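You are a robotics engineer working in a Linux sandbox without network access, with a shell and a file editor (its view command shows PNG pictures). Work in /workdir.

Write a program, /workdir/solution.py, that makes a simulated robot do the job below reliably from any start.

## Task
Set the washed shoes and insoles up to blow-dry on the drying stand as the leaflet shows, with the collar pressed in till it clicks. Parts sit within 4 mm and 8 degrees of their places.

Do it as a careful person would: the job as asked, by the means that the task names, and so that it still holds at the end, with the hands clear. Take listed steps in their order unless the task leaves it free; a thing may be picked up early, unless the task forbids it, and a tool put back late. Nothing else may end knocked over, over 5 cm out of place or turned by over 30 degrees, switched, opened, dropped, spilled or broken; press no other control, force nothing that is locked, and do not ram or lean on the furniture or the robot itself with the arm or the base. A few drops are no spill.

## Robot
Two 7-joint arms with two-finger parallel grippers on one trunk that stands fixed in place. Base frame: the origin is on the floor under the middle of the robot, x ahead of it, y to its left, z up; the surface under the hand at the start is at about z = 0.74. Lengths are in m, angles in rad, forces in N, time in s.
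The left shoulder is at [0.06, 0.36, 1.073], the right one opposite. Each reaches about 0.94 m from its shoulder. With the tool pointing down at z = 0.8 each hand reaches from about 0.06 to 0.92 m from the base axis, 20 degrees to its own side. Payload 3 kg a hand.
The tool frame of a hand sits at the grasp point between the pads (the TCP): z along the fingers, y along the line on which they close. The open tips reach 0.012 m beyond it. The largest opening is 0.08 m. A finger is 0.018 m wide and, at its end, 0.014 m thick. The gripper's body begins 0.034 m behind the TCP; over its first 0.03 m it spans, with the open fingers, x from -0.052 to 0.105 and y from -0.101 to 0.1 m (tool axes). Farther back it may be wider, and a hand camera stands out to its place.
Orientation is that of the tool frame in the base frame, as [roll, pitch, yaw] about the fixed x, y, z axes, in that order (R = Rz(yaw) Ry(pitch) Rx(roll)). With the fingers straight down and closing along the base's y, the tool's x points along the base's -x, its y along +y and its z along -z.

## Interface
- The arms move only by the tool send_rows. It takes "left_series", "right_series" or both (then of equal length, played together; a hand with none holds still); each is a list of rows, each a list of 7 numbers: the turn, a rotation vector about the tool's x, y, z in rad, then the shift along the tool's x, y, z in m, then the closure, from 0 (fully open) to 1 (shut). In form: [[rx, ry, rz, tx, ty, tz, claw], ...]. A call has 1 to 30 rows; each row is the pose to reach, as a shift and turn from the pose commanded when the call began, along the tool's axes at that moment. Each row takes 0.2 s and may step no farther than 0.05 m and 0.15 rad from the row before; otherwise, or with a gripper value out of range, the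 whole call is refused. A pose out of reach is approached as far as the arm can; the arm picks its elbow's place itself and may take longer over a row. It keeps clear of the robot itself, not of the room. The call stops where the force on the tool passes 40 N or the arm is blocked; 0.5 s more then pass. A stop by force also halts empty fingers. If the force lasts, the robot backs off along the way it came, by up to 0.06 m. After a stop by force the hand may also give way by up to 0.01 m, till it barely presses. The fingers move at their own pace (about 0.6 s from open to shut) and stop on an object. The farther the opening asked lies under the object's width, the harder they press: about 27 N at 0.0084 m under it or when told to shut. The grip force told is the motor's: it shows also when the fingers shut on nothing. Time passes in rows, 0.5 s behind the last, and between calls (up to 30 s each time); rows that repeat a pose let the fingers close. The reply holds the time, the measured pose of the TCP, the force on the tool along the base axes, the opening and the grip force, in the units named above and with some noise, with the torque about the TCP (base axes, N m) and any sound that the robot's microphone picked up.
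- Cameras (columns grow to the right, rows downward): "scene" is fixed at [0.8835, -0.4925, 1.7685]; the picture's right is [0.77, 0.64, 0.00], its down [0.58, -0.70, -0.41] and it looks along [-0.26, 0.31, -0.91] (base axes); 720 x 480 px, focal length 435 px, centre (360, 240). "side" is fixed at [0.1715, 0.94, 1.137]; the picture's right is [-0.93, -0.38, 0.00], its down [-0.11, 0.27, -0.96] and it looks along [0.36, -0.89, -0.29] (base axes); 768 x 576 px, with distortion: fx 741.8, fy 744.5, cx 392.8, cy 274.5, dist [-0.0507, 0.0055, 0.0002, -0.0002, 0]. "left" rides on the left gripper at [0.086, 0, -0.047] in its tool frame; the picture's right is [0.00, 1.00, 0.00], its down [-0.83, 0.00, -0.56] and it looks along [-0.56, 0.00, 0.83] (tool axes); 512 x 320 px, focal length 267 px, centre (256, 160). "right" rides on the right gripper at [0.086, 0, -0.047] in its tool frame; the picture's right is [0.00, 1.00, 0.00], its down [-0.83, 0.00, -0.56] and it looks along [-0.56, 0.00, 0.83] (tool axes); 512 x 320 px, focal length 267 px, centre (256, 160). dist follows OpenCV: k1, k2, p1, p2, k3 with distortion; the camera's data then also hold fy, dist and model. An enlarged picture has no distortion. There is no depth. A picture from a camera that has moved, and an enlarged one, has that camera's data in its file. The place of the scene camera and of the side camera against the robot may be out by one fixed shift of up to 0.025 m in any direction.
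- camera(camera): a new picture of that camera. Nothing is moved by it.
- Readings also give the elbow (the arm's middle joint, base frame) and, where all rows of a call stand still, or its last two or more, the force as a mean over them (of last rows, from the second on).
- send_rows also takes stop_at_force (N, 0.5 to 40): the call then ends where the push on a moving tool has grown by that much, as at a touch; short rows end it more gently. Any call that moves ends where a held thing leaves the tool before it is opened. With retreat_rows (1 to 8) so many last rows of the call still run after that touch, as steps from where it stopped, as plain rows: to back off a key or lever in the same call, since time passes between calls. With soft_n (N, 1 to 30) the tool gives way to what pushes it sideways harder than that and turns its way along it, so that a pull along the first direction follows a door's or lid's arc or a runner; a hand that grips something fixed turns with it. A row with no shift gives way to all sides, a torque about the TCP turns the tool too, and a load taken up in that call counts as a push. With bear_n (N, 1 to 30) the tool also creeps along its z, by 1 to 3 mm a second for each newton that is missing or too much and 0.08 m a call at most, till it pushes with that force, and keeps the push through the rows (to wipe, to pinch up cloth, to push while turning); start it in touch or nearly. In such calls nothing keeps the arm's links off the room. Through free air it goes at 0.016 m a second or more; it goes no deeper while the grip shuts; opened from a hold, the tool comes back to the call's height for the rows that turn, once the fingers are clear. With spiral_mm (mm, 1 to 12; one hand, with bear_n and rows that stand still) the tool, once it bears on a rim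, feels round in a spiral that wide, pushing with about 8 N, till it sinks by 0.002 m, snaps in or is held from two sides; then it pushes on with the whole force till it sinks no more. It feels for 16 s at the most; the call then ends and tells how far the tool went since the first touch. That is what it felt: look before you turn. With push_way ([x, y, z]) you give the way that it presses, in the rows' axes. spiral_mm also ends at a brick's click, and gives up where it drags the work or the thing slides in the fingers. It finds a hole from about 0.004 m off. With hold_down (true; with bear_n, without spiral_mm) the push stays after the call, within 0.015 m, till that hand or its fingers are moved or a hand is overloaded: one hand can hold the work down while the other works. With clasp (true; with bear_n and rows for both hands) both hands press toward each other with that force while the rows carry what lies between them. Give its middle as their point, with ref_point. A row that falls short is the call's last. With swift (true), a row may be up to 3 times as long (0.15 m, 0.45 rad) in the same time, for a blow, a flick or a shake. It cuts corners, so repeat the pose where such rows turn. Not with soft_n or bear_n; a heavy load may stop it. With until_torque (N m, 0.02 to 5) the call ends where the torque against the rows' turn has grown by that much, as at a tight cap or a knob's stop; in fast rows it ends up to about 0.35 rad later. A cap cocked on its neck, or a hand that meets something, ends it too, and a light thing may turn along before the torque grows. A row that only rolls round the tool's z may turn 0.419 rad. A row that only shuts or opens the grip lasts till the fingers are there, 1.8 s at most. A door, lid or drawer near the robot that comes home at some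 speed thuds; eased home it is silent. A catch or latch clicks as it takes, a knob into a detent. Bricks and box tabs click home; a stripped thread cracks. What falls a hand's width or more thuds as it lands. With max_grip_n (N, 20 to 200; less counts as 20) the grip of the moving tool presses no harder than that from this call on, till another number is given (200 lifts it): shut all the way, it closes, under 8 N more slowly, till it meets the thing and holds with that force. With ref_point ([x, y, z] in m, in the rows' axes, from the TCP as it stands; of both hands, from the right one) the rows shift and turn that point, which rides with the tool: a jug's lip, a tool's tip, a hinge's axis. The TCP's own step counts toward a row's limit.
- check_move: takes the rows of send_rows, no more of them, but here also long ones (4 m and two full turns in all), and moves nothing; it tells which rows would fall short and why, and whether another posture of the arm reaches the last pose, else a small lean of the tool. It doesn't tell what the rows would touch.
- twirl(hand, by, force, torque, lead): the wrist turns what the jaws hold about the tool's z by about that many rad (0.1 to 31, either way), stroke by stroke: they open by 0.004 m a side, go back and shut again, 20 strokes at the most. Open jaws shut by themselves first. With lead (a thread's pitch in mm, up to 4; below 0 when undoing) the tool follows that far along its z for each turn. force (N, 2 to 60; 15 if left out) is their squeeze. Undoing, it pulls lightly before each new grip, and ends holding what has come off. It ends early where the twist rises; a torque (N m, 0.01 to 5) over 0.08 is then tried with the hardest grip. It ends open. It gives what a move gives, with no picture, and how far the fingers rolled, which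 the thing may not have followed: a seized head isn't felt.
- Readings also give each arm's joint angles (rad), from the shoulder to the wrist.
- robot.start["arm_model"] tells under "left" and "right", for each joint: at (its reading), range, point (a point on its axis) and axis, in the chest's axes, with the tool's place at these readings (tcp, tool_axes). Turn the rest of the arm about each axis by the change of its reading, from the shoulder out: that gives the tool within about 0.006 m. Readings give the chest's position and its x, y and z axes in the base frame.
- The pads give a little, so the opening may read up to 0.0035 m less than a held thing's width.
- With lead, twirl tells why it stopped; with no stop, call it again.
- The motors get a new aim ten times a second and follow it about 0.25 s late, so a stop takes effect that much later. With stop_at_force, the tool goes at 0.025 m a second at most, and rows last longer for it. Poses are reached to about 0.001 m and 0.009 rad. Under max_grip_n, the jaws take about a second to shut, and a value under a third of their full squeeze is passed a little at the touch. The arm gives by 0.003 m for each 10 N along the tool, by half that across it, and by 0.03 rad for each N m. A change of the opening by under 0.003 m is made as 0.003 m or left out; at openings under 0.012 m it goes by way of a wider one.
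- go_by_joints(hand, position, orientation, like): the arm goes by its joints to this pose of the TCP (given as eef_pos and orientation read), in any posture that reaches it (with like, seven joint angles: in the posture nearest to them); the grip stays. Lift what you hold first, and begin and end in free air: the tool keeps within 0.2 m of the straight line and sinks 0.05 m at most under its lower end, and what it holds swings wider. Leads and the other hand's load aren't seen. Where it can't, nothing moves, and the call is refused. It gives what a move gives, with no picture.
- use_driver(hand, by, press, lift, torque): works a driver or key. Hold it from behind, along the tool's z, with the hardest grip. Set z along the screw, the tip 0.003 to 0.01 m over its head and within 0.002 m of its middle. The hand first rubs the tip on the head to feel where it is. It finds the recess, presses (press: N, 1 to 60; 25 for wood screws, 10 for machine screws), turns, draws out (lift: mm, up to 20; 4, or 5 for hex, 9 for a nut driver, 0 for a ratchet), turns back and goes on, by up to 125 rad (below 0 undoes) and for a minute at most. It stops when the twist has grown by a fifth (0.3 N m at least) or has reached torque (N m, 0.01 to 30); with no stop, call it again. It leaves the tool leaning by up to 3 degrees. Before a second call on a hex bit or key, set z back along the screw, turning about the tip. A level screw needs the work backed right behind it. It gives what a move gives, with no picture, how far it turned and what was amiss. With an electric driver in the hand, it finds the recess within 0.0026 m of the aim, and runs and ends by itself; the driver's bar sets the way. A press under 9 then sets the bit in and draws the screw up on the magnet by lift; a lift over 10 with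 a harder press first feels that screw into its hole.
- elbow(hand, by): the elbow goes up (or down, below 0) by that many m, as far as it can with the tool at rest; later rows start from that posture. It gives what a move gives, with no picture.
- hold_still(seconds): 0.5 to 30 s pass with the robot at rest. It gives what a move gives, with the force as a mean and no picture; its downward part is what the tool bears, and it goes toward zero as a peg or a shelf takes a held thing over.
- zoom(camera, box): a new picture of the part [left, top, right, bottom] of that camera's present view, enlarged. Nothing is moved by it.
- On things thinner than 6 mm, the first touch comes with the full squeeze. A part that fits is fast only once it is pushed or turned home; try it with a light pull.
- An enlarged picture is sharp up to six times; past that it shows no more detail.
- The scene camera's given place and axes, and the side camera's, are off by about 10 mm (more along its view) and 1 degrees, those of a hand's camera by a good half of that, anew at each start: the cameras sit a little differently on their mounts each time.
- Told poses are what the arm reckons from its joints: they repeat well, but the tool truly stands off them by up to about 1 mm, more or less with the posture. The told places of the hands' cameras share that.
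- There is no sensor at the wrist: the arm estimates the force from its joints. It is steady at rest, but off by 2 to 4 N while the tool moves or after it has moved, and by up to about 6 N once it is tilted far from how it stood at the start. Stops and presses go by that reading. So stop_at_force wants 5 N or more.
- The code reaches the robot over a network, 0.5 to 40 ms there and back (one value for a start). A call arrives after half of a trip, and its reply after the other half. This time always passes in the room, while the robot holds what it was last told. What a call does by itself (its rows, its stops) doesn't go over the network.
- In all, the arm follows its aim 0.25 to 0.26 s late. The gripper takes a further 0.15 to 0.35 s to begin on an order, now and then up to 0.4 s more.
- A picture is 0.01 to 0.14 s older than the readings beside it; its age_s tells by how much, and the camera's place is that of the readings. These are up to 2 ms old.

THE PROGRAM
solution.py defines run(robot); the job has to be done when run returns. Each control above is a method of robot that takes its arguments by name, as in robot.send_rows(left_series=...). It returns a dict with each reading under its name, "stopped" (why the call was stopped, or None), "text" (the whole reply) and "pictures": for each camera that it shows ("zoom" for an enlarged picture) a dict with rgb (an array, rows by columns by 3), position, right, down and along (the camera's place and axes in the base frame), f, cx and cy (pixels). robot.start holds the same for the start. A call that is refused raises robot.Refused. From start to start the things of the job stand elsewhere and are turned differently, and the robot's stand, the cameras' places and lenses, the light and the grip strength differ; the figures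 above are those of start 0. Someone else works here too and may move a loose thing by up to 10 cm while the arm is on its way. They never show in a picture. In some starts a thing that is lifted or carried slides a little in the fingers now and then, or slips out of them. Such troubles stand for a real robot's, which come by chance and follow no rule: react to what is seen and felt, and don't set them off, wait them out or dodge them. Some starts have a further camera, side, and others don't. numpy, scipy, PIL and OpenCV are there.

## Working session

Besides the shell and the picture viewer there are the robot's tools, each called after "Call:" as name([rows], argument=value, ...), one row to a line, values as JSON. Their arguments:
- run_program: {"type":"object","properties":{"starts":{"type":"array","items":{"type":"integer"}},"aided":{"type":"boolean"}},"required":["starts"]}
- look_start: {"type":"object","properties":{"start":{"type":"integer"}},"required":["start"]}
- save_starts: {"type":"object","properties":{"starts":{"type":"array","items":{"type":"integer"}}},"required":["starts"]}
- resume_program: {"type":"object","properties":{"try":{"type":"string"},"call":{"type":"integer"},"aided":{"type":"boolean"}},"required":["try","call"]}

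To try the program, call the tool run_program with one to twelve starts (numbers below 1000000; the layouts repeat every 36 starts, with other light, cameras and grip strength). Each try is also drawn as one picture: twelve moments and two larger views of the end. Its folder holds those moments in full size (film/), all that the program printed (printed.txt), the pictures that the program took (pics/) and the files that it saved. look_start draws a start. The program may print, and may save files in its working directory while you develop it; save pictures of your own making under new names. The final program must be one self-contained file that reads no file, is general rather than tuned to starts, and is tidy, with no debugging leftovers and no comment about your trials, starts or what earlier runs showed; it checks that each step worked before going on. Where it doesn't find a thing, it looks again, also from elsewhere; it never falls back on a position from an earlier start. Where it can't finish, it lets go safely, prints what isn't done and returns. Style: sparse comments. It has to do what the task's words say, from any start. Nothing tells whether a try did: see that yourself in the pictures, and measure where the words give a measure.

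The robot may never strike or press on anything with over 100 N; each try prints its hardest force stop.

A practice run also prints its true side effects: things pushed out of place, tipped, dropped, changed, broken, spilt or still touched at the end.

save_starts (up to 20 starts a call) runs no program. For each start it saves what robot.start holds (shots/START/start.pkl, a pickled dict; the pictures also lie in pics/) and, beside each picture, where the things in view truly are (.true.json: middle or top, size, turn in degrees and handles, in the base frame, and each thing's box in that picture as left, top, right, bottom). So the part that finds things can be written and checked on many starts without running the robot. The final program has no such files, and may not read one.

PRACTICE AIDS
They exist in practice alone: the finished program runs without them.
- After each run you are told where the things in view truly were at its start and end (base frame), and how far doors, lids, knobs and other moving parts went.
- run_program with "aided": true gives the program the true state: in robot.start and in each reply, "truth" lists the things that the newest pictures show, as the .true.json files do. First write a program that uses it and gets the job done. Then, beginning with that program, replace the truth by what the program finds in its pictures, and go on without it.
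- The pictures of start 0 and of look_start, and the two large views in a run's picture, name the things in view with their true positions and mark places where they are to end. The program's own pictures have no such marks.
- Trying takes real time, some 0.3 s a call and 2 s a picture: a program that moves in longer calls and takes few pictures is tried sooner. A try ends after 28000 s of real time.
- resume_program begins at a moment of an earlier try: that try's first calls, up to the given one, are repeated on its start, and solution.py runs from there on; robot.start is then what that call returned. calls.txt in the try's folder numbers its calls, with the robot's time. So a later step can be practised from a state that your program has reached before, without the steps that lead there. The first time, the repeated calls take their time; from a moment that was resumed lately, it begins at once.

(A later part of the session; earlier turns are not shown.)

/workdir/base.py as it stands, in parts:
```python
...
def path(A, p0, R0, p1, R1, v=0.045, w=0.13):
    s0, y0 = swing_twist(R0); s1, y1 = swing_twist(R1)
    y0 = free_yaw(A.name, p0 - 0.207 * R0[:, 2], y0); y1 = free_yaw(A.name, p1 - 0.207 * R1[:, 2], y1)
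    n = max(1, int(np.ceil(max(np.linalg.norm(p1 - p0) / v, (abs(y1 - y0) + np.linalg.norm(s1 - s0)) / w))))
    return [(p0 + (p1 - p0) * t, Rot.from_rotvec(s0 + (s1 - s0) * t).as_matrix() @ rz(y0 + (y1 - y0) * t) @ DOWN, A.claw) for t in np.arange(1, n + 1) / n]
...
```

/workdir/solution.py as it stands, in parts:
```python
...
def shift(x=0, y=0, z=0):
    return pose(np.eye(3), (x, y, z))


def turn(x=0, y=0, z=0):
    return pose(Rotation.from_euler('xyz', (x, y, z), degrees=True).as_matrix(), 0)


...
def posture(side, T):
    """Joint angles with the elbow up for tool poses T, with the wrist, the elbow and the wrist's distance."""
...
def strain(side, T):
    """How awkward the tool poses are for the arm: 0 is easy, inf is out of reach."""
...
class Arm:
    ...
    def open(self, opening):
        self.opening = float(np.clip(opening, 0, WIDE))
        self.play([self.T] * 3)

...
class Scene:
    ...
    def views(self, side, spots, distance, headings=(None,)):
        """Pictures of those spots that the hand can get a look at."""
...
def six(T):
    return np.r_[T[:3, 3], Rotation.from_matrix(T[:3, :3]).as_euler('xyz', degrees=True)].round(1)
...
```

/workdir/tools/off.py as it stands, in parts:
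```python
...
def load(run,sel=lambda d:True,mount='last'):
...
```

Call:
run_program(starts=[0,1,2,4], aided=true)

```text
start 0: the program ran to its end; ended at 761 s after 516 calls; force stops 0; side effects: air insole1 is still touched; picture: runs/020_start0/film.png
truly, at the start (base frame, m): drying stand middle [0.454, 0.006, 0.761], turned 167.0 degrees; washed green shoe middle [0.485, 0.389, 0.774], turned 102.0 degrees; washed insole middle [0.673, 0.359, 0.782], turned -83.0 degrees; pipe joiner middle [0.561, -0.199, 0.771], turned 19.0 degrees; air spout middle [0.573, -0.433, 0.768], turned -80.0 degrees; washed green shoe middle [0.514, 0.221, 0.774], turned 5.0 degrees; washed insole middle [0.712, 0.363, 0.782], turned -83.0 degrees; pipe joiner middle [0.362, -0.224, 0.771], turned -17.0 degrees; air spout middle [0.717, -0.106, 0.768], turned -76.0 degrees; scent cartridge middle [0.513, -0.264, 0.751], turned -13.0 degrees; travel hair dryer middle [0.813, -0.38, 0.761], turned 40.0 degrees; dryer collar middle [0.733, -0.447, 0.76], turned 90.0 degrees; wooden dryer holder middle [0.738, -0.24, 0.758], turned -90.0 degrees; wooden insole holder middle [0.694, 0.361, 0.76], turned -83.0 degrees; leaflet middle [0.894, 0.036, 0.873], turned -88.0 degrees
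truly, at the end (base frame, m): drying stand middle [0.454, 0.006, 0.761], turned 167.0 degrees; washed green shoe middle [0.522, 0.036, 0.786], turned 167.0 degrees; washed insole middle [0.673, 0.359, 0.782], turned -83.0 degrees; pipe joiner middle [0.561, -0.199, 0.771], turned 19.0 degrees; air spout middle [0.573, -0.433, 0.768], turned -80.0 degrees; washed green shoe middle [0.503, -0.049, 0.786], turned 167.0 degrees; washed insole middle [0.419, 0.485, 1.116], turned -90.0 degrees; pipe joiner middle [0.362, -0.224, 0.771], turned -17.0 degrees; air spout middle [0.717, -0.106, 0.768], turned -76.0 degrees; scent cartridge middle [0.513, -0.264, 0.751], turned -13.0 degrees; travel hair dryer middle [0.813, -0.38, 0.761], turned 40.0 degrees; dryer collar middle [0.733, -0.447, 0.76], turned 90.0 degrees
sho 0.7/0/0 sho 1.6/0/0 ins 29.8/0/5 ins 214.4/0/5 joi 290.9/0/0 joi 203.8/0/0 spo 330.6/117/0 spo 317.0/117/0 car 354.0/0/0 col 632.7/0/0 dry 685.3/-127/85
real 433 robot 761 calls 515

start 1: the program ran to its end; ended at 211 s after 127 calls; force stops 0; side effects: none; picture: runs/020_start1/film.png
truly, at the start (base frame, m): drying stand middle [0.676, -0.043, 0.761], turned -94.0 degrees; washed green shoe middle [0.442, 0.276, 0.774], turned 86.0 degrees; washed insole middle [0.764, 0.294, 0.782], turned -93.0 degrees; pipe joiner middle [0.627, -0.291, 0.771], turned 7.0 degrees; air spout middle [0.588, -0.534, 0.768], turned -28.0 degrees; washed green shoe middle [0.639, 0.277, 0.774], turned -63.0 degrees; washed insole middle [0.804, 0.292, 0.782], turned -93.0 degrees; pipe joiner middle [0.45, -0.309, 0.771], turned 118.0 degrees; air spout middle [0.467, -0.064, 0.768], turned 178.0 degrees; scent cartridge middle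 [0.538, -0.296, 0.751], turned 53.0 degrees; travel hair dryer middle [0.765, -0.454, 0.761], turned 96.0 degrees; dryer collar middle [0.591, -0.429, 0.76], turned -85.0 degrees; wooden dryer holder middle [0.738, -0.29, 0.758], turned -90.0 degrees; wooden insole holder middle [0.785, 0.293, 0.76], turned -93.0 degrees; leaflet middle [0.917, -0.04, 0.873], turned -90.0 degrees
truly, at the end (base frame, m): drying stand middle [0.676, -0.043, 0.761], turned -94.0 degrees; washed green shoe middle [0.638, 0.019, 0.786], turned -94.0 degrees; washed insole middle [0.764, 0.294, 0.782], turned -93.0 degrees; pipe joiner middle [0.627, -0.291, 0.771], turned 7.0 degrees; air spout middle [0.588, -0.534, 0.768], turned -28.0 degrees; washed green shoe middle [0.724, 0.012, 0.786], turned -93.0 degrees; washed insole middle [0.78, 0.01, 0.784], turned -94.0 degrees; pipe joiner middle [0.45, -0.309, 0.771], turned 118.0 degrees; air spout middle [0.467, -0.064, 0.768], turned 178.0 degrees; scent cartridge middle [0.538, -0.296, 0.751], turned 53.0 degrees; travel hair dryer middle [0.765, -0.454, 0.761], turned 96.0 degrees; dryer collar middle [0.591, -0.429, 0.76], turned -85.0 degrees; leaflet middle [0.917, -0.04, 0.873], turned -90.0 degrees; wooden insole holder middle [0.786, 0.293, 0.76], turned -93.0 degrees; wooden dryer holder middle [0.738, -0.29, 0.758], turned -90.0 degrees
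re is no way to bring the {kind.name} to its place')
<run_path>.Stuck: there is no way to bring the insole to its place

sho 1.9/0/0 sho 1.4/1/0 ins 202.5/0/5 ins 2.5/0/5 joi 184.1/0/0 joi 198.6/0/0 spo 172.6/-88/0 spo 257.4/-88/0 car 177.9/-33/0 col 267.5/0/0 dry 274.4/-170/85
real 123 robot 208 calls 126

start 2: the program ran to its end; ended at 577 s after 285 calls; force stops 0; side effects: air insole0 on the floor; picture: runs/020_start2/film.png
truly, at the start (base frame, m): drying stand middle [0.727, -0.035, 0.761], turned -91.0 degrees; washed green shoe middle [0.507, 0.276, 0.774], turned -135.0 degrees; washed insole middle [0.816, 0.253, 0.782], turned -89.0 degrees; pipe joiner middle [0.454, -0.32, 0.771], turned -40.0 degrees; air spout middle [0.638, -0.35, 0.768], turned 144.0 degrees; washed green shoe middle [0.697, 0.286, 0.774], turned -69.0 degrees; washed insole middle [0.856, 0.254, 0.782], turned -89.0 degrees; pipe joiner middle [0.542, 0.037, 0.771], turned 123.0 degrees; air spout middle [0.887, -0.466, 0.768], turned 172.0 degrees; scent cartridge middle [0.638, -0.456, 0.751], turned -72.0 degrees; travel hair dryer middle [0.847, -0.333, 0.817], turned -82.0 degrees; dryer collar middle [0.516, -0.164, 0.76], turned -56.0 degrees; wooden insole holder middle [0.838, 0.253, 0.76], turned -89.0 degrees
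truly, at the end (base frame, m): drying stand middle [0.727, -0.035, 0.761], turned -91.0 degrees; washed green shoe middle [0.686, 0.026, 0.786], turned -91.0 degrees; washed insole middle [0.321, 0.335, 0.758], turned 36.0 degrees; pipe joiner middle [0.454, -0.32, 0.771], turned -40.0 degrees; air spout middle [0.638, -0.35, 0.768], turned 144.0 degrees; washed green shoe middle [0.772, 0.027, 0.786], turned -91.0 degrees; washed insole middle [0.852, 0.254, 0.782], turned -89.0 degrees; pipe joiner middle [0.542, 0.037, 0.771], turned 123.0 degrees; air spout middle [0.887, -0.466, 0.768], turned 172.0 degrees; scent cartridge middle [0.638, -0.456, 0.751], turned -72.0 degrees; travel hair dryer middle [0.847, -0.333, 0.817], turned -82.0 degrees; dryer collar middle [0.516, -0.164, 0.76], turned -56.0 degrees; wooden dryer holder middle [0.84, -0.288, 0.758], turned -82.0 degrees; leaflet middle [1.005, 0.092, 0.873], turned -87.0 degrees
ap(f'the {thing.kind.name} slipped out of the fingers', thing)
<run_path>.Mishap: the insole slipped out of the fingers

sho 2.1/0/0 sho 3.3/0/0 ins 204.3/0/3 ins 2.5/0/3 joi 198.1/0/0 joi 268.4/0/0 spo 294.3/-125/0 spo 318.2/-125/0 car 302.3/19/0 col 211.5/0/0 dry 178.6/9/2
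real 297 robot 577 calls 284

start 4: the program ran to its end; ended at 313 s after 217 calls; force stops 0; side effects: none; picture: runs/020_start4/film.png
truly, at the start (base frame, m): drying stand middle [0.749, -0.039, 0.761], turned -81.0 degrees; washed green shoe middle [0.601, 0.28, 0.774], turned 116.0 degrees; washed insole middle [0.822, 0.296, 0.782], turned -91.0 degrees; pipe joiner middle [0.551, -0.071, 0.771], turned -138.0 degrees; air spout middle [0.654, -0.336, 0.768], turned -71.0 degrees; washed green shoe middle [0.75, 0.288, 0.774], turned -84.0 degrees; washed insole middle [0.862, 0.295, 0.782], turned -91.0 degrees; pipe joiner middle [0.55, -0.388, 0.771], turned 38.0 degrees; air spout middle [0.736, -0.327, 0.768], turned -112.0 degrees; scent cartridge middle [0.436, -0.193, 0.751], turned 66.0 degrees; travel hair dryer middle [0.903, -0.373, 0.761], turned 73.0 degrees; dryer collar middle [0.755, -0.499, 0.76], turned -135.0 degrees
truly, at the end (base frame, m): drying stand middle [0.749, -0.039, 0.761], turned -81.0 degrees; washed green shoe middle [0.698, 0.013, 0.786], turned -81.0 degrees; washed insole middle [0.839, 0.038, 0.784], turned -81.0 degrees; pipe joiner middle [0.551, -0.071, 0.771], turned -138.0 degrees; air spout middle [0.654, -0.336, 0.768], turned -71.0 degrees; washed green shoe middle [0.785, 0.025, 0.786], turned -82.0 degrees; washed insole middle [0.594, 0.004, 0.747], turned -70.0 degrees; pipe joiner middle [0.55, -0.388, 0.771], turned 38.0 degrees; air spout middle [0.736, -0.327, 0.768], turned -112.0 degrees; scent cartridge middle [0.436, -0.193, 0.751], turned 66.0 degrees; travel hair dryer middle [0.903, -0.373, 0.761], turned 73.0 degrees; dryer collar middle [0.755, -0.499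, 0.76], turned -135.0 degrees; leaflet middle [1.024, -0.05, 0.873], turned -93.0 degrees; wooden dryer holder middle [0.838, -0.29, 0.758], turned -90.0 degrees; wooden insole holder middle [0.841, 0.295, 0.76], turned -91.0 degrees
re is no way to bring the {kind.name} to its place')
<run_path>.Stuck: there is no way to bring the insole to its place

sho 1.8/0/0 sho 2.6/-1/0 ins 57.3/11/103 ins 2.2/0/5 joi 171.4/0/0 joi 254.3/0/0 spo 258.6/-31/0 spo 277.6/-31/0 car 335.0/-33/0 col 331.7/0/0 dry 226.1/154/85
real 159 robot 312 calls 216
```

```bash
cd /workdir && grep -n "TAKE left insole" runs/020_start0/log.txt | head -3; awk '/TAKE .* insole/{f=1} f' runs/020_start0/log.txt | cut -c1-200 | head -70
```

```text
56:[92 160s] TAKE left insole grasp [-15.   0.  34.   0.   0.   0.] opening 20 tool [712.8 378.9  44.    0.    0.  -83.1]
[92 160s] TAKE left insole grasp [-15.   0.  34.   0.   0.   0.] opening 20 tool [712.8 378.9  44.    0.    0.  -83.1]
[94 164s]  fit insole 1 q 0.95 [713.9 363.9  10.    3.4   0.  -83.2] moved 0.7 0.3
[96 165s]  fit insole 1 q 0.98 [713.9 363.9  10.    3.2   0.  -83.2] moved 0.1 0.1
[102 173s]   open left 0 -> gap 3.5 F [-0.5 -1.4 -1. ] q [ 0.24  0.76 -0.29  1.77  0.33  0.67 -1.68]
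[103 173s]  grip insole q 0.87 delta [ 0.   1.4 -0.   0.  -0.  -0. ]
[103 173s] PUT [534.8  92.7  12.1   6.   -0.  167.2] tool [550.3  92.5  45.8   2.3  -0.3 167.6] F [-0.5 -1.4 -1. ]
[107 186s]  fit stand 1 q 0.90 [453.6   5.9  -0.   -0.   -0.  167.4] moved 1.2 0.1
[108 186s]  grip insole q 0.83 delta [ 0.  0.  0.  0. -0. -0.]
[109 186s]  grip insole q 0.75 delta [-0.5 -0.   3.8  0.   2.7  0. ]
[113 189s]  fit stand 1 q 0.87 [453.9   6.4  -0.   -0.   -0.  167.3] moved 0.5 0.1
[114 189s]  grip insole q 0.91 delta [-0.   0.5 -0.   0.  -0.  -0. ]
[115 189s]  grip insole q 0.76 delta [ 0.7  0.  -0.4  0.  -0.6  0. ]
[119 194s]   rows {'stop_at_force': 7} F [ 1.1 -3.2  1.6] gap 0.0035 STOP stopped in row 4 (left hand): FORCE []
[119 194s] touch: left 25.7
[120 196s]   rows {'bear_n': 9, 'soft_n': 5} F [-1.5 -2.5  7.1] gap 0.0035 STOP  []
[120 196s] bear: left 24.1 off [ 1.   0.6 -0.1 -0.1  1.2  0. ]
[121 196s] MISHAP the insole does not go down into its place
[121 196s] plan insole 16.5 1
[122 203s] PUT [535.   92.   18.8   9.   -0.  167.3] tool [550.9  93.5  48.4   5.3  -2.4 167.4] F [-0.2 -2.  -2.9]
[126 211s]  fit stand 1 q 0.90 [454.    6.6  -0.   -0.   -0.  167.3] moved 0.3 0.0
[127 211s]  grip insole q 0.84 delta [ 0. -0.  0.  0. -0. -0.]
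[128 211s]  grip insole q 0.74 delta [ 0.   0.  -0.4  0.  -0.1  0. ]
[128 211s]  grip insole q 0.73 delta [ 0.2 -0.  -0.5  0.   8.7  0. ]
[128 211s]  grip insole q 0.75 delta [-1.3 -0.   0.8 -0.  -6.1 -0. ]
[128 211s]  grip insole q 0.72 delta [-1.  -0.   9.6 -0.   2.7 -0. ]
[128 211s]  grip insole q 0.74 delta [ 1.4 -0.   8.5  0.   8.9  0. ]
[128 211s]  grip insole q 0.46 delta [-5.2  0.  11.  -0.  -0.9 -0. ]
[128 211s]  grip insole q 0.00 delta [-3.4 -0.   0.4 -0.   3.1 -0. ]
[128 211s]  grip insole q 0.71 delta [ 2.2 -0.  17.8 -0.  11.3 -0. ]
[128 211s]  grip insole q 0.09 delta [ 4.8  0.  -8.4  0.  -0.1  0. ]
[128 211s]  grip insole q 0.77 delta [ 8.  -0.   0.4 -0.   2.7 -0. ]
[132 215s]  fit stand 1 q 0.92 [454.4   5.6  -0.   -0.   -0.  167.6] moved 1.0 0.3
[133 215s]  grip insole q 0.92 delta [-0.   0.1 -0.   0.  -0.  -0. ]
[134 215s]  grip insole q 0.72 delta [ 0.8  0.  -0.4  0.  -1.8  0. ]
[134 215s]  grip insole q 0.74 delta [ 1.1  0.  -0.7  0.   6.4  0. ]
[134 215s]  grip insole q 0.78 delta [-0.9 -0.   0.6 -0.  -7.7 -0. ]
[138 219s]   rows {'stop_at_force': 7} F [-0.7 -0.7 -1.4] gap 0.0035 STOP stopped in row 2 (left hand): FORCE []
[138 219s] touch: left 24.7
[139 221s]   rows {'bear_n': 9, 'soft_n': 5} F [-3.3 -0.7  6.6] gap 0.0035 STOP  []
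[139 221s] bear: left 22.4 off [ 0.5 -0.2 -0.   0.   1.6 -0.3]
[140 222s] MISHAP the insole does not go down into its place
[140 222s] plan insole 41.7 1
[141 228s] PUT [535.   91.7  18.8   9.   -0.  167.6] tool [548.9  93.4  46.    5.3  -6.4 167. ] F [ 0.3 -0.8 -4. ]
[145 237s]  fit stand 1 q 0.91 [454.1   6.2  -0.   -0.   -0.  167.3] moved 0.6 0.3
[146 237s]  grip insole q 0.85 delta [ 0.   0.1 -0.   0.  -0.  -0. ]
[147 237s]  grip insole q 0.69 delta [ 1.5  0.  -1.4  0.  -2.3 -0. ]
[147 237s]  grip insole q 0.71 delta [ 2.  -0.  -2.  -0.   5.3 -0. ]
[147 237s]  grip insole q 0.73 delta [ 0.1  0.  -0.8 -0.  -9.1 -0. ]
[147 237s]  grip insole q 0.69 delta [-0.1 -0.   8.  -0.  -0.1 -0. ]
[147 237s]  grip insole q 0.71 delta [ 2.2 -0.   7.9 -0.   7.7 -0. ]
[147 237s]  grip insole q 0.37 delta [-4.4  0.   7.  -0.  -6.  -0. ]
[147 237s]  grip insole q 0.03 delta [ -3.1  -0.  -10.2   0.  -14.5  -0. ]
[147 237s]  grip insole q 0.67 delta [ 2.7 -0.  16.2 -0.   8.3 -0. ]
[147 237s]  grip insole q 0.08 delta [ 5.2  0.  -7.8  0.  -0.4  0. ]
[147 237s]  grip insole q 0.71 delta [ 9.3 -0.  -0.6 -0.  -0.3 -0. ]
[147 237s]  grip insole q 0.71 delta [ 9.6 -0.  -2.2 -0.   7.8 -0. ]
[147 237s]  grip insole q 0.61 delta [ 7.6  0.   1.  -0.  -6.9 -0. ]
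[147 237s]  grip insole q 0.62 delta [ 8.1 -0.   8.5 -0.   1.9 -0. ]
[147 237s]  grip insole q 0.70 delta [10.5 -0.   6.8 -0.   8.8 -0. ]
[147 237s]  grip insole q 0.40 delta [ 4.   0.  10.8 -0.  -1.6 -0. ]
[147 237s]  grip insole q 0.44 delta [ 6.7  0.  18.1 -0.   6.7 -0. ]
[147 237s]  grip insole q 0.63 delta [11.2  0.  15.9 -0.  10.8 -0. ]
[147 237s]  grip insole q 0.06 delta [ -1.1  -0.  -13.    0.   -6.6   0. ]
[147 237s]  grip insole q 0.70 delta [-8.  -0.  -1.1 -0.  -1.2 -0. ]
[147 237s]  grip insole q 0.71 delta [-7.  -0.  -1.2 -0.   5.3  0. ]
[147 237s]  grip insole q 0.69 delta [-8.3  0.  -2.3 -0.  -9.3 -0. ]
[147 237s]  grip insole q 0.69 delta [-8.6  0.   7.6 -0.  -0.6 -0. ]
[147 237s]  grip insole q 0.73 delta [-6.5 -0.   9.5 -0.   8.3 -0. ]
[147 237s]  grip insole q 0.02 delta [-0.9 -0.  -1.4 -0.   4.8  0. ]
[147 237s]  grip insole q 0.06 delta [  5.6   0.  -14.5   0.   -6.3   0. ]
```

```bash
cd /workdir && for s in 1 2 4; do echo == $s; awk '/TAKE .* insole/{f=1} f' runs/020_start$s/log.txt | grep -v "^ \|TRUE" | cut -c1-170 | head -60; done
```

```text
== 1
[90 144s] TAKE left insole grasp [-15.   0.  34.   0. -15.   0.] opening 20 tool [807.3 306.7  44.    0.  -15.  -93.2]
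[92 159s]  fit insole 1 q 0.97 [805.4 291.8  10.    3.2  -0.  -93.4] moved 1.1 1.1
[94 160s]  fit insole 1 q 0.95 [805.6 291.8  10.    3.4  -0.  -93.3] moved 0.2 0.1
[100 168s]   open left 0 -> gap 3.5 F [-2.1 -1.  -0.4] q [-0.22  1.07  0.36  1.21 -0.07  0.93 -1.62]
[101 168s]  grip insole q 0.46 delta [ 0.  -0.3 -0.  -0.   0.  -0. ]
[101 168s] PUT [783.4   9.9  22.2  12.   -0.  -93.6] tool [780.6  24.7  56.1   8.2 -15.1 -95.7] F [-2.1 -1.  -0.4]
[104 178s] MISHAP the right arm did not get there: out of reach
[104 178s] plan insole 28.8 1
[105 184s] PUT [783.4   9.9  24.3  15.   -0.  -93.6] tool [778.8  24.8  58.   11.3 -14.9 -96.5] F [-1.8  0.2  0.8]
[110 196s]  fit stand 1 q 0.92 [676.  -43.8  -0.    0.   -0.  -93.6] moved 0.4 0.0
[111 196s]  grip insole q 0.56 delta [ 0.  -0.4 -0.  -0.  -0.  -0. ]
[112 196s]  grip insole q 0.79 delta [ 3.5 -0.   0.4  0.   2.4 -0. ]
[116 200s]  fit stand 1 q 0.85 [676.1 -44.1  -0.    0.   -0.  -93.6] moved 0.2 0.0
[117 200s]  grip insole q 0.61 delta [-0.   0.4  0.  -0.  -0.  -0. ]
[118 200s]  grip insole q 0.84 delta [-1.3  0.   0.9  0.   0.8  0. ]
[121 203s] touch: left 0.1
[121 203s] put: left 0.1
[122 205s]   open left 11 -> gap 10.4 F [-1.9 -1.2  0.8] q [ 0.12  1.07  0.4   1.28 -0.14  0.58 -1.28]
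[124 208s]  fit stand 1 q 0.83 [675.5 -43.5  -0.    0.   -0.  -93.8] moved 0.8 0.2
[125 208s]  fit insole 1 q 0.79 [782.7   9.9  12.    4.4  -0.  -93.3] moved 1.0 4.4
[126 208s]  grip insole q 0.49 delta [-6.9 -0.   0.  -0.   0.   0. ]
[126 208s] placed [-6.9  1.   0.   4.4 -0.   0.5] [7.1 4.4]
[126 208s] plan insole inf 0
[126 208s] Traceback (most recent call last):
<run_path>.Stuck: there is no way to bring the insole to its place

== 2
[127 232s] TAKE left insole grasp [-35.   0.  33.   0.   0.   0.] opening 20 tool [818.3 288.8  43.    0.    0.  -88.4]
[129 237s]  fit insole 1 q 0.96 [816.4 253.8  10.1   0.6  -0.1 -89.4] moved 2.9 3.7
[131 238s]  fit insole 1 q 0.95 [814.2 253.7  10.1  -2.   -0.1 -89.9] moved 2.1 2.7
[137 246s]   open left 0 -> gap 3.6 F [1.1 0.4 1.9] q [ 0.01  1.18  0.15  0.93 -0.14  1.15 -1.42]
[138 246s]  grip insole q 0.34 delta [-0.  -0.7 -0.  -0.  -0.  -0. ]
[139 247s]   open left 20 -> gap 19.6 F [ 2.  -0.1  0.3] q [ 0.01  1.17  0.15  0.94 -0.14  1.15 -1.42]
[139 247s] MISHAP the insole is not well between the fingers
[142 254s] TRUTH off washed insole 42.0 [815. 253.  42.] -89.0 1
[146 261s]  fit insole rack 3 q 0.67 [836.3 254.    0.    0.   -0.  -89.3] moved 2.1 0.4
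[146 261s]  fit shoe 2 q 0.79 [773.9  24.6  12.   -0.   -0.  -91. ] moved 2.0 0.4
[146 261s]  fit insole 3 q 0.70 [857.1 254.5  10.    3.7  -0.  -89.2] moved 2.5 1.3
[146 261s] find insole 1.21 [816.2 253.   10.    0.9  -0.  -88.9]
[152 274s] find insole 1.24 [815.7 253.5  10.    0.1  -0.  -88.8]
[152 274s] plan insole 33.3 1
[152 274s] TAKE left insole grasp [-35.   0.  33.   0.   0.   0.] opening 20 tool [815.  288.5  43.    0.    0.  -88.8]
[154 288s]  fit insole 1 q 1.00 [814.8 253.5  10.   -0.1  -0.  -89.5] moved 0.9 0.7
[156 289s]  fit insole 1 q 0.99 [814.8 253.5  10.   -0.3  -0.  -89.6] moved 0.0 0.2
[162 297s]   open left 0 -> gap 3.6 F [2.5 0.4 1. ] q [ 0.18  1.06 -0.13  1.16  0.14  0.94 -1.54]
[163 297s]  grip insole q 0.99 delta [ 0.  -0.2 -0.   0.   0.  -0. ]
[163 297s] PUT [831.7  23.7  18.8   9.   -0.  -90.7] tool [827.   59.1  51.6   8.5  -0.2 -90.8] F [2.5 0.4 1. ]
[167 306s] TRUTH off washed insole 19.2 [821.  24.  78.] -88.0 20
[167 306s]  fit stand 1 q 0.77 [727.4 -35.   -0.   -0.   -0.  -90.7] moved 0.4 0.0
[168 306s]  grip insole q 0.97 delta [ 0.   0.1  0.   0.   0.  -0. ]
[169 306s]  grip insole q 0.42 delta [ 0.9 -0.  -0.1 -0.  -1.4 -0. ]
[169 306s]  grip insole q 0.58 delta [-0.8  0.  -1.  -0.   0.3  0. ]
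[169 306s]  grip insole q 0.41 delta [ 3.6 -0.   2.2 -0.  -0.2 -0. ]
[169 306s]  grip insole q 0.40 delta [ 0.4  0.  -1.3 -0.  -3.8 -0. ]
[169 306s]  grip insole q 0.45 delta [ 0.4 -0.  -0.1 -0.  -1.  -0. ]
[169 306s]  grip insole q 0.45 delta [-1.6  0.  -1.   0.  -8.9 -0. ]
[169 306s]  grip insole q 0.40 delta [ 3.5 -0.   2.3 -0.  -1.2 -0. ]
[169 306s]  grip insole q 0.42 delta [ 1.7 -0.   2.   0.  -0.2  0. ]
[169 306s]  grip insole q 0.61 delta [ 2.6  0.  -1.9  0.   7.5  0. ]
[169 306s]  grip insole q 0.49 delta [ 1.3 -0.  -0.4 -0.  -2.1  0. ]
[169 306s]  grip insole q 0.58 delta [-0.2  0.  -1.7 -0.  -0.1  0. ]
[169 306s]  grip insole q 0.44 delta [ 1.3 -0.   1.5  0.  -1.2 -0. ]
[169 306s]  grip insole q 0.41 delta [ 1.1  0.  -0.4 -0.  -4.  -0. ]
[169 306s]  grip insole q 0.47 delta [ 0.7  0.  -0.3 -0.  -1.9 -0. ]
[169 306s]  grip insole q 0.49 delta [-2.2  0.   0.2  0.  -6.9 -0. ]
[169 306s]  grip insole q 0.38 delta [-0.9 -0.   1.6 -0.  -0.5 -0. ]
[169 306s]  grip insole q 0.41 delta [ 1.7 -0.   1.7  0.  -1.7 -0. ]
[169 306s]  grip insole q 0.52 delta [ 1.6 -0.   0.6 -0.   3.9 -0. ]
[169 306s]  grip insole q 0.40 delta [ 1.7 -0.   1.7  0.   2.3  0. ]
[169 306s]  grip insole q 0.54 delta [-1.3  0.   0.  -0.   0.4 -0. ]
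[169 306s]  grip insole q 0.44 delta [ 3.  -0.   2.8 -0.  -0.1  0. ]
[169 306s]  grip insole q 0.41 delta [ 0.8  0.  -1.7  0.  -3.3 -0. ]
[169 306s]  grip insole q 0.45 delta [ 0.1 -0.   0.1 -0.   0.3  0. ]
[169 306s]  grip insole q 0.38 delta [ 6.1  0.  -2.5  0.  -9.3 -0. ]
[169 306s]  grip insole q 0.30 delta [ 8.8 -0.   2.5 -0.  -1.9 -0. ]
[169 306s]  grip insole q 0.42 delta [ 3.  -0.   2.9  0.   0.7  0. ]
[169 306s]  grip insole q 0.62 delta [-5.  -0.  -0.9  0.   7.3  0. ]
[173 311s]  fit stand 1 q 0.84 [727.5 -33.7  -0.   -0.   -0.  -90.8] moved 1.2 0.1
[174 311s]  grip insole q 1.00 delta [ 0.   0.1  0.   0.   0.  -0. ]
[175 311s]  grip insole q 0.96 delta [-2.9  0.  -1.3 -0.   1.8 -0. ]
[179 316s] touch: left 0.4
[179 316s] put: left 0.4
[180 318s]   open left 11 -> gap 11.3 F [ 2.7 -0.2  1.6] q [ 0.29  1.16  0.08  1.    0.28  0.77 -1.48]
[182 320s]  fit stand 1 q 0.82 [727.8 -33.5  -0.   -0.   -0.  -90.7] moved 0.3 0.1
[183 320s]  fit insole 1 q 0.47 [831.8  25.5  12.    2.2  -0.  -89.7] moved 0.9 2.4
[183 320s] MISHAP the insole is not where it was
[187 331s] TRUTH off washed insole 230.3 [828.  26.  44.] -91.0 5
== 4
[115 170s] TAKE left insole grasp [-15.   0.  34.   0. -15.   0.] opening 20 tool [822.9 309.9  44.    3.1 -15.  -91.5]
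[117 180s]  fit insole 1 q 0.94 [823.6 294.9  10.    3.4  -0.  -90.9] moved 0.4 0.3
[119 181s]  fit insole 1 q 0.98 [823.8 294.9   9.9   3.3  -0.  -91. ] moved 0.1 0.1
[125 189s]   open left 0 -> gap 3.5 F [-2.6  0.8 -1.4] q [-0.27  1.11  0.44  1.19 -0.17  0.86 -1.56]
[126 189s]  grip insole q 0.99 delta [-0.  1.  0.  0. -0.  0.]
[126 189s] PUT [842.1  35.8  12.1   6.   -0.  -81.1] tool [836.3  50.1  46.3   5.6 -14.8 -82.6] F [-2.6  0.8 -1.4]
[130 197s]  fit stand 1 q 0.93 [748.6 -40.8  -0.    0.   -0.  -81.2] moved 1.1 0.1
[131 197s]  grip insole q 0.93 delta [-0. -0.  0.  0.  0.  0.]
[132 197s]  grip insole q 0.95 delta [-1.2 -0.  -0.3 -0.  -1.2 -0. ]
[136 201s]  fit stand 1 q 0.92 [749.1 -39.9  -0.    0.   -0.  -81.1] moved 1.0 0.1
[137 201s]  grip insole q 0.87 delta [ 0.  -0.1  0.   0.   0.   0. ]
[138 201s]  grip insole q 0.97 delta [ 1.5  0.  -2.5 -0.   0.  -0. ]
[142 206s] touch: left -2.4
[142 206s] put: left -2.4
[143 207s]   open left 11 -> gap 10.5 F [-1.   0.7 -1.1] q [ 0.22  1.39  0.35  0.64 -0.2   0.95 -1.07]
[145 210s]  fit stand 1 q 0.91 [749.1 -39.6  -0.    0.   -0.  -81.2] moved 0.3 0.2
[146 210s]  fit insole 1 q 0.57 [840.2  35.5  12.   -1.6  -0.  -82. ] moved 0.9 1.8
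[147 210s]  grip insole q 0.12 delta [ 0.2  0.   0.   0.  -0.   0. ]
[147 210s] placed [-0.  -0.9  0.  -1.6 -0.  -0.7] [0.  1.8]
[147 210s] plan insole 18.3 1
[148 215s] TAKE left insole grasp [10.  0. 39.  0.  0.  0.] opening 20 tool [862.4 284.4  49.    3.    0.  -90.8]
[150 218s]  fit insole 1 q 1.00 [862.9 294.4  10.    2.   -0.  -91.1] moved 1.1 1.7
[152 219s]  fit insole 1 q 0.95 [860.9 294.4  10.   -0.4  -0.  -91.6] moved 2.0 2.5
[158 225s]   open left 0 -> gap 2.4 F [-2.6  0.7  0.5] q [ 0.02  1.39  0.25  0.46 -0.26  1.31 -1.46]
[159 225s]  grip insole q 0.96 delta [ 0.   1.6  0.  -0.  -0.   0. ]
[159 225s] PUT [639.7   4.5  12.1   6.   -0.  -81.2] tool [630.4  -6.7  76.8   5.5   0.  -81.2] F [-2.6  0.7  0.5]
[164 240s]  fit stand 1 q 0.86 [749.7 -39.3  -0.    0.   -0.  -81.3] moved 0.8 0.1
[165 240s]  grip insole q 0.77 delta [-0.  -0.3 -0.  -0.  -0.   0. ]
[166 240s]  grip insole q 0.79 delta [ 0.9  0.   4.3  0.  -0.   0. ]
[170 244s]  fit stand 1 q 0.83 [749.9 -39.8  -0.    0.   -0.  -81.2] moved 0.5 0.1
[171 244s]  grip insole q 0.79 delta [ 0.   0.1  0.  -0.  -0.   0. ]
[172 244s]  grip insole q 0.78 delta [ 0.1  0.   0.4  0.  -0.4  0. ]
[176 248s]   rows {'stop_at_force': 7} F [-1.   2.4 -0.6] gap 0.0028 STOP stopped in row 5 (left hand): FORCE []
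[176 248s] touch: left 22.7
[177 250s]   rows {'bear_n': 9, 'soft_n': 5} F [-0.8  2.3  6.4] gap 0.0028 STOP  []
[177 250s] bear: left 10.7 off [-0.3  1.4 -0.  -0.4 -0.6  0.2]
[178 252s]   rows {} F [-0.5  1.2 -1.8] gap 0.0 STOP stopped in row 4 (left hand): the held thing left the tool; the commanded pose is now the measured one []
[178 252s] MISHAP the insole slipped out of the fingers
[183 267s] TRUTH off washed insole 252.4 [594.   4.   7.] -70.0 103
[187 274s]  fit stand 3 q 0.85 [749.6 -40.2  -0.    0.   -0.  -81.2] moved 0.5 0.1
[187 274s]  fit shoe 3 q 0.85 [785.8  24.6  12.    0.   -0.  -82.4] moved 1.1 0.1
[187 274s]  fit shoe 3 q 0.89 [699.5  13.9  12.    0.   -0.  -80.2] moved 1.4 0.8
[187 274s]  fit insole 3 q 0.97 [841.7  36.8  12.    3.8  -0.  -81.4] moved 2.2 5.5
[187 274s]  fit joiner 3 q 0.91 [ 551.6  -71.3   -0.    -0.     0.  -165.8] moved 0.5 0.0
[187 274s] find insole 1.24 [622.8  14.6  13.3 103.3  -2.5 -69.7]
[193 288s] find insole 1.32 [622.3  14.3  13.5 103.2  -2.5 -69.9]
[193 288s] plan shoe 14.7 1
[193 288s] TAKE left shoe grasp [14.  0. 40. 10.  0.  0.] opening 58.5 tool [701.9   0.1  52.   10.   -0.  -80.2]
[195 294s]  fit shoe 1 q 0.91 [699.2  14.2  12.    0.   -0.  -80.6] moved 0.5 0.4
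[197 295s]  fit shoe 1 q 0.97 [698.9  14.4  12.    0.   -0.  -80.6] moved 0.3 0.0
[203 303s]   open left 0 -> gap 53.6 F [-2.6  0.3  0.3] q [ 0.87  0.95 -0.42  1.49  0.36  0.66 -1.04]
[204 303s]  grip shoe q 0.98 delta [ 0.6  0.5  0.3 -0.3  0.9  0.3]
[204 303s] PUT [696.9  12.4  12.    0.   -0.  -81.2] tool [699.   -1.4  52.   10.   -0.  -81.2] F [-2.6  0.3  0.3]
[207 305s]  fit stand 1 q 0.95 [749.9 -40.4  -0.    0.   -0.  -81.2] moved 0.4 0.0
[208 305s]  grip shoe q 0.99 delta [ 0.4  0.5  0.4 -0.2  0.9  0.3]
[212 309s] touch: left -0.4
[212 309s] put: left -0.4
[213 310s]   open left 65.6 -> gap 65.5 F [-2.6  0.8  0.8] q [ 0.87  0.95 -0.41  1.49  0.35  0.64 -1.04]
[215 312s]  fit stand 1 q 0.93 [749.1 -39.9  -0.    0.   -0.  -81.1] moved 1.0 0.1
[216 312s]  fit shoe 1 q 0.94 [697.6  13.   12.    0.   -0.  -80.7] moved 1.3 0.4
```

```bash
cd /workdir && cat tools/mont.py; ls runs/020_start0/ | head -40; ./py tools/mont.py tmp/m.jpg 3 runs/020_start0/fit_{096,103,108,109,114,115}_*.jpg
```

```text
import sys, numpy as np, cv2
def mont(files, cols, out, scale=1.0, labels=None):
    ims=[cv2.imread(f) if isinstance(f,str) else f for f in files]
    ims=[cv2.resize(i,None,fx=scale,fy=scale,interpolation=cv2.INTER_AREA if scale<1 else cv2.INTER_CUBIC) for i in ims]
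    h=max(i.shape[0] for i in ims); w=max(i.shape[1] for i in ims)
    rows=(len(ims)+cols-1)//cols
    M=np.zeros((rows*h,cols*w,3),np.uint8)
    for k,i in enumerate(ims):
        r,c=divmod(k,cols)
        M[r*h:r*h+i.shape[0],c*w:c*w+i.shape[1]]=i
        lab = labels[k] if labels else (files[k][-32:] if isinstance(files[k],str) else str(k))
        cv2.putText(M,lab,(c*w+4,r*h+14),cv2.FONT_HERSHEY_SIMPLEX,0.45,(0,255,255),1)
    cv2.imwrite(out,M)
if __name__=='__main__':
    mont(sys.argv[4:],int(sys.argv[2]),sys.argv[1],float(sys.argv[3]))
calls.txt
film
film.png
fit_034_shoe.jpg
fit_036_shoe.jpg
fit_043_shoe.jpg
fit_046_stand.jpg
fit_047_shoe.jpg
fit_051_stand.jpg
fit_052_shoe.jpg
fit_059_stand.jpg
fit_060_shoe.jpg
fit_064_shoe.jpg
fit_066_shoe.jpg
fit_073_shoe.jpg
fit_077_stand.jpg
fit_078_shoe.jpg
fit_082_stand.jpg
fit_083_shoe.jpg
fit_090_stand.jpg
fit_091_shoe.jpg
fit_094_insole.jpg
fit_096_insole.jpg
fit_103_insole.jpg
fit_107_stand.jpg
fit_108_insole.jpg
fit_109_insole.jpg
fit_113_stand.jpg
fit_114_insole.jpg
fit_115_insole.jpg
fit_126_stand.jpg
fit_127_insole.jpg
fit_128_insole.jpg
fit_132_stand.jpg
fit_133_insole.jpg
fit_134_insole.jpg
fit_145_stand.jpg
fit_146_insole.jpg
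fit_147_insole.jpg
fit_151_stand.jpgTraceback (most recent call last):
  File "/workdir/tools/mont.py", line 15, in <module>
    mont(sys.argv[4:],int(sys.argv[2]),sys.argv[1],float(sys.argv[3]))
                                                   ~~~~~^^^^^^^^^^^^^
ValueError: could not convert string to float: 'runs/020_start0/fit_096_insole.jpg'
```

```bash
cd /workdir && ./py tools/mont.py tmp/m.jpg 3 1 runs/020_start0/fit_{096,103,107,108,109,113,114,115,128}_*.jpg
```

```text
(no output)
```

View /workdir/tmp/m.jpg

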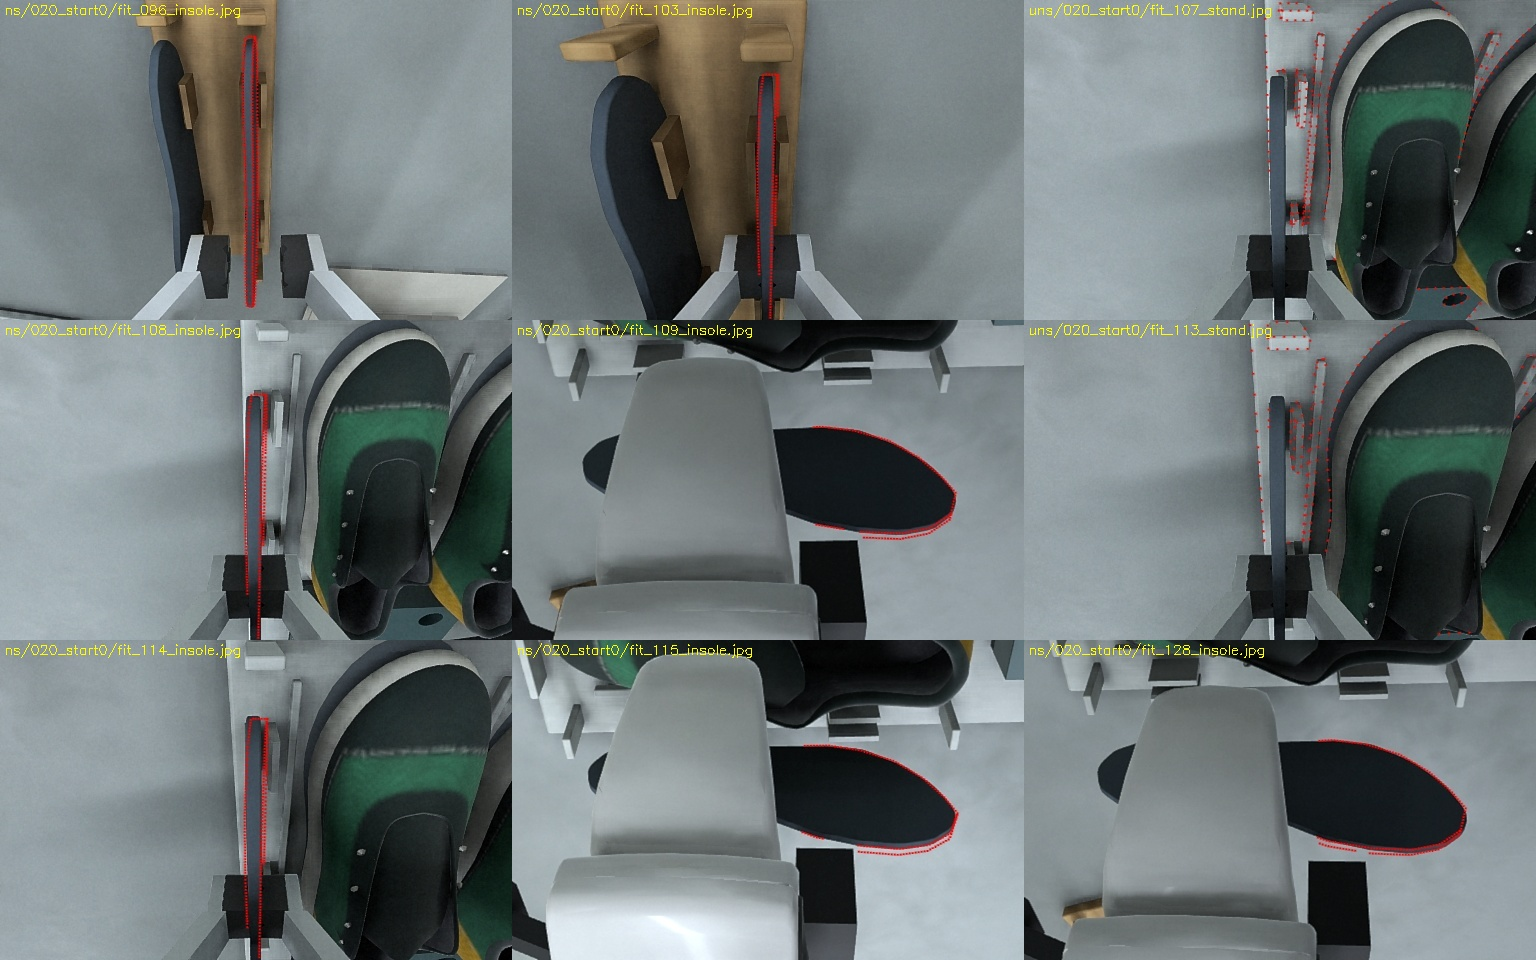

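```bash
cd /workdir && sed -n 150,160p runs/020_start4/calls.txt | cut -c1-420; awk '/MISHAP the insole is not where/{f=1} f' runs/020_start2/log.txt | grep -v "^ \|TRUE [a-z]\{4\}\| fit \|grip insole" | cut -c1-170 | head -60
```

```text
150 217.8 s camera
151 218.7 s send_rows
152 218.8 s camera
153 219.5 s send_rows
154 220.2 s send_rows
155 221.4 s send_rows
156 222.3 s send_rows
157 224.1 s send_rows
158 225.4 s send_rows
159 225.5 s camera
160 227.2 s send_rows
[183 320s] MISHAP the insole is not where it was
[187 331s] TRUTH off washed insole 230.3 [828.  26.  44.] -91.0 5
[191 338s] find insole 0.91 [828.6  26.1  12.    0.6   0.  -92.2]
[197 351s] find insole 1.04 [835.7  25.7  12.1   7.4   0.  -90.8]
[197 351s] plan insole 42.9 1
[197 351s] TAKE left insole grasp [-15.   0.  34.   0.  30. 180.] opening 11 tool [833.4  40.7  46.   -6.9  29.8  85.8]
[207 367s]   open left 0 -> gap 3.6 F [ 0.8 -0.1  1. ] q [ 0.44  1.43 -0.4   0.58  1.    1.09  1.5 ]
[208 367s] PUT [832.3  24.7  12.1   6.   -0.  -90.6] tool [828.1  39.2  45.7  -5.   29.8  86.8] F [ 0.8 -0.1  1. ]
[212 374s] MISHAP the right arm did not get there: out of reach
[212 374s] plan insole 51.4 1
[213 378s] PUT [832.3  24.7  18.8   9.   -0.  -90.6] tool [826.3  39.3  52.1  -8.4  29.6  85.1] F [ 1.7 -0.6  0.8]
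[217 384s] MISHAP the right arm did not get there: out of reach
[217 384s] plan insole 26.4 1
[218 388s] PUT [832.3  24.7  18.8   9.   -0.  -90.6] tool [826.3  39.3  52.1  -8.4  29.6  85.1] F [-0.8 -0.6 -0.2]
[220 393s] MISHAP the right arm did not get there: out of reach
[220 393s] plan insole 26.4 1
[221 398s] PUT [832.3  24.7  18.8   9.   -0.  -90.6] tool [826.3  39.3  52.1  -8.4  29.6  85.1] F [-0.7  0.2  0.2]
[224 404s] MISHAP the right arm did not get there: out of reach
[224 404s] plan insole 51.4 1
[225 408s] PUT [832.3  24.7  18.8   9.   -0.  -90.6] tool [826.3  39.3  52.1  -8.4  29.6  85.1] F [0.4 0.1 0.4]
[229 415s] MISHAP the right arm did not get there: out of reach
[229 415s] plan insole 26.4 1
[230 419s] PUT [832.3  24.7  18.8   9.   -0.  -90.6] tool [826.3  39.3  52.1  -8.4  29.6  85.1] F [-2.   0.7 -0.8]
[234 425s] MISHAP the right arm did not get there: out of reach
[234 425s] plan insole 26.4 1
[235 429s] PUT [832.3  24.7  18.8   9.   -0.  -90.6] tool [826.3  39.3  52.1  -8.4  29.6  85.1] F [-1.2  0.6  0.7]
[238 436s] MISHAP the right arm did not get there: out of reach
[238 436s] plan insole 51.4 1
[239 441s] PUT [832.3  24.7  18.8   9.   -0.  -90.6] tool [826.3  39.3  52.1  -8.4  29.6  85.1] F [ 1.3 -0.5 -0.1]
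[242 448s] MISHAP the right arm did not get there: out of reach
[242 448s] plan insole 26.4 1
[243 453s] PUT [832.3  24.7  18.8   9.   -0.  -90.6] tool [826.3  39.3  52.1  -8.4  29.6  85.1] F [ 0.6  0.9 -0.2]
[246 460s] MISHAP the right arm did not get there: out of reach
[246 460s] plan insole 26.4 1
[247 464s] PUT [832.3  24.7  18.8   9.   -0.  -90.6] tool [826.3  39.3  52.1  -8.4  29.6  85.1] F [ 0.7 -0.4  0.6]
[250 471s] MISHAP the right arm did not get there: out of reach
[250 471s] plan insole 51.4 1
[251 476s] PUT [832.3  24.7  18.8   9.   -0.  -90.6] tool [826.3  39.3  52.1  -8.4  29.6  85.1] F [1.6 0.2 1.3]
[254 484s] MISHAP the right arm did not get there: out of reach
[254 484s] plan insole 26.4 1
[255 489s] PUT [832.3  24.7  18.8   9.   -0.  -90.6] tool [826.3  39.3  52.1  -8.4  29.6  85.1] F [2.  0.3 0.3]
[258 496s] MISHAP the right arm did not get there: out of reach
[258 496s] plan insole 26.4 1
[259 501s] PUT [832.3  24.7  18.8   9.   -0.  -90.6] tool [826.3  39.3  52.1  -8.4  29.6  85.1] F [-0.3  0.1 -0.7]
[262 508s] MISHAP the right arm did not get there: out of reach
[262 508s] plan insole 51.4 1
[263 512s] PUT [832.3  24.7  18.8   9.   -0.  -90.6] tool [826.3  39.3  52.1  -8.4  29.6  85.1] F [-0.4 -0.8  0.4]
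[266 519s] MISHAP the right arm did not get there: out of reach
[266 519s] plan insole 26.4 1
[267 524s] PUT [832.3  24.7  18.8   9.   -0.  -90.6] tool [826.3  39.3  52.1  -8.4  29.6  85.1] F [1.2 0.1 0.5]
[270 531s] MISHAP the right arm did not get there: out of reach
[270 531s] plan insole 26.4 1
[272 540s]   unwind right None
[272 540s] PUT [832.3  24.7  18.8   9.   -0.  -90.6] tool [826.3  39.3  52.1  -8.4  29.6  85.1] F [ 1.5  0.  -0.5]
[275 548s] MISHAP the right arm did not get there: out of reach
[275 548s] plan insole 51.4 1
[276 552s] PUT [832.3  24.7  18.8   9.   -0.  -90.6] tool [826.3  39.3  52.1  -8.4  29.6  85.1] F [ 1.4 -0.1  0.7]
[279 559s] MISHAP the right arm did not get there: out of reach
[279 559s] plan insole 26.4 1
[280 564s] PUT [832.3  24.7  18.8   9.   -0.  -90.6] tool [826.3  39.3  52.1  -8.4  29.6  85.1] F [ 1.2 -0.3  0.3]
```

```bash
cd /workdir && cat > tmp/v.py <<'E'
import pickle,sys,numpy as np
sys.path.insert(0,'/workdir')
import solution as S
V=pickle.load(open('runs/020_start4/views.pkl','rb'))
for v in V:
    if 148<=v['n']<=160: print(v['n'],v['side'],S.six(v['T']@S.DOWN),S.posture(v['side'],v['T'])[0].round(2),S.posture(v['side'],v['T'])[3])
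T=S.shift(862.4,284.4,49)@S.turn(z=-90.8)@S.DOWN
print(S.posture('left',T)[0],S.posture('left',T)[3],S.strain('left',T))
E
./py tmp/v.py; cat py
```

```text
150 left [858.  283.8 133.9   3.2  -0.1 -90.7] [ 0.1   1.07  0.    0.91 -0.    1.11 -1.49] 702.2748562271315
152 left [861.2 283.6 104.9   1.1   0.1 -91.2] [ 0.1   1.2   0.    0.73 -0.    1.19 -1.49] 713.2037735991977
159 left [858.7 284.9  75.5  -0.9   0.  -91.6] [ 0.09  1.35  0.    0.52  0.    1.28 -1.51] 719.1363699690579
[ 0.09  1.4   0.    0.5  -0.    1.24 -1.49] 722.0708384359431 inf
#!/bin/bash
cd /workdir; PYTHONPATH=/workdir:$PYTHONPATH exec python3 "$@"
```

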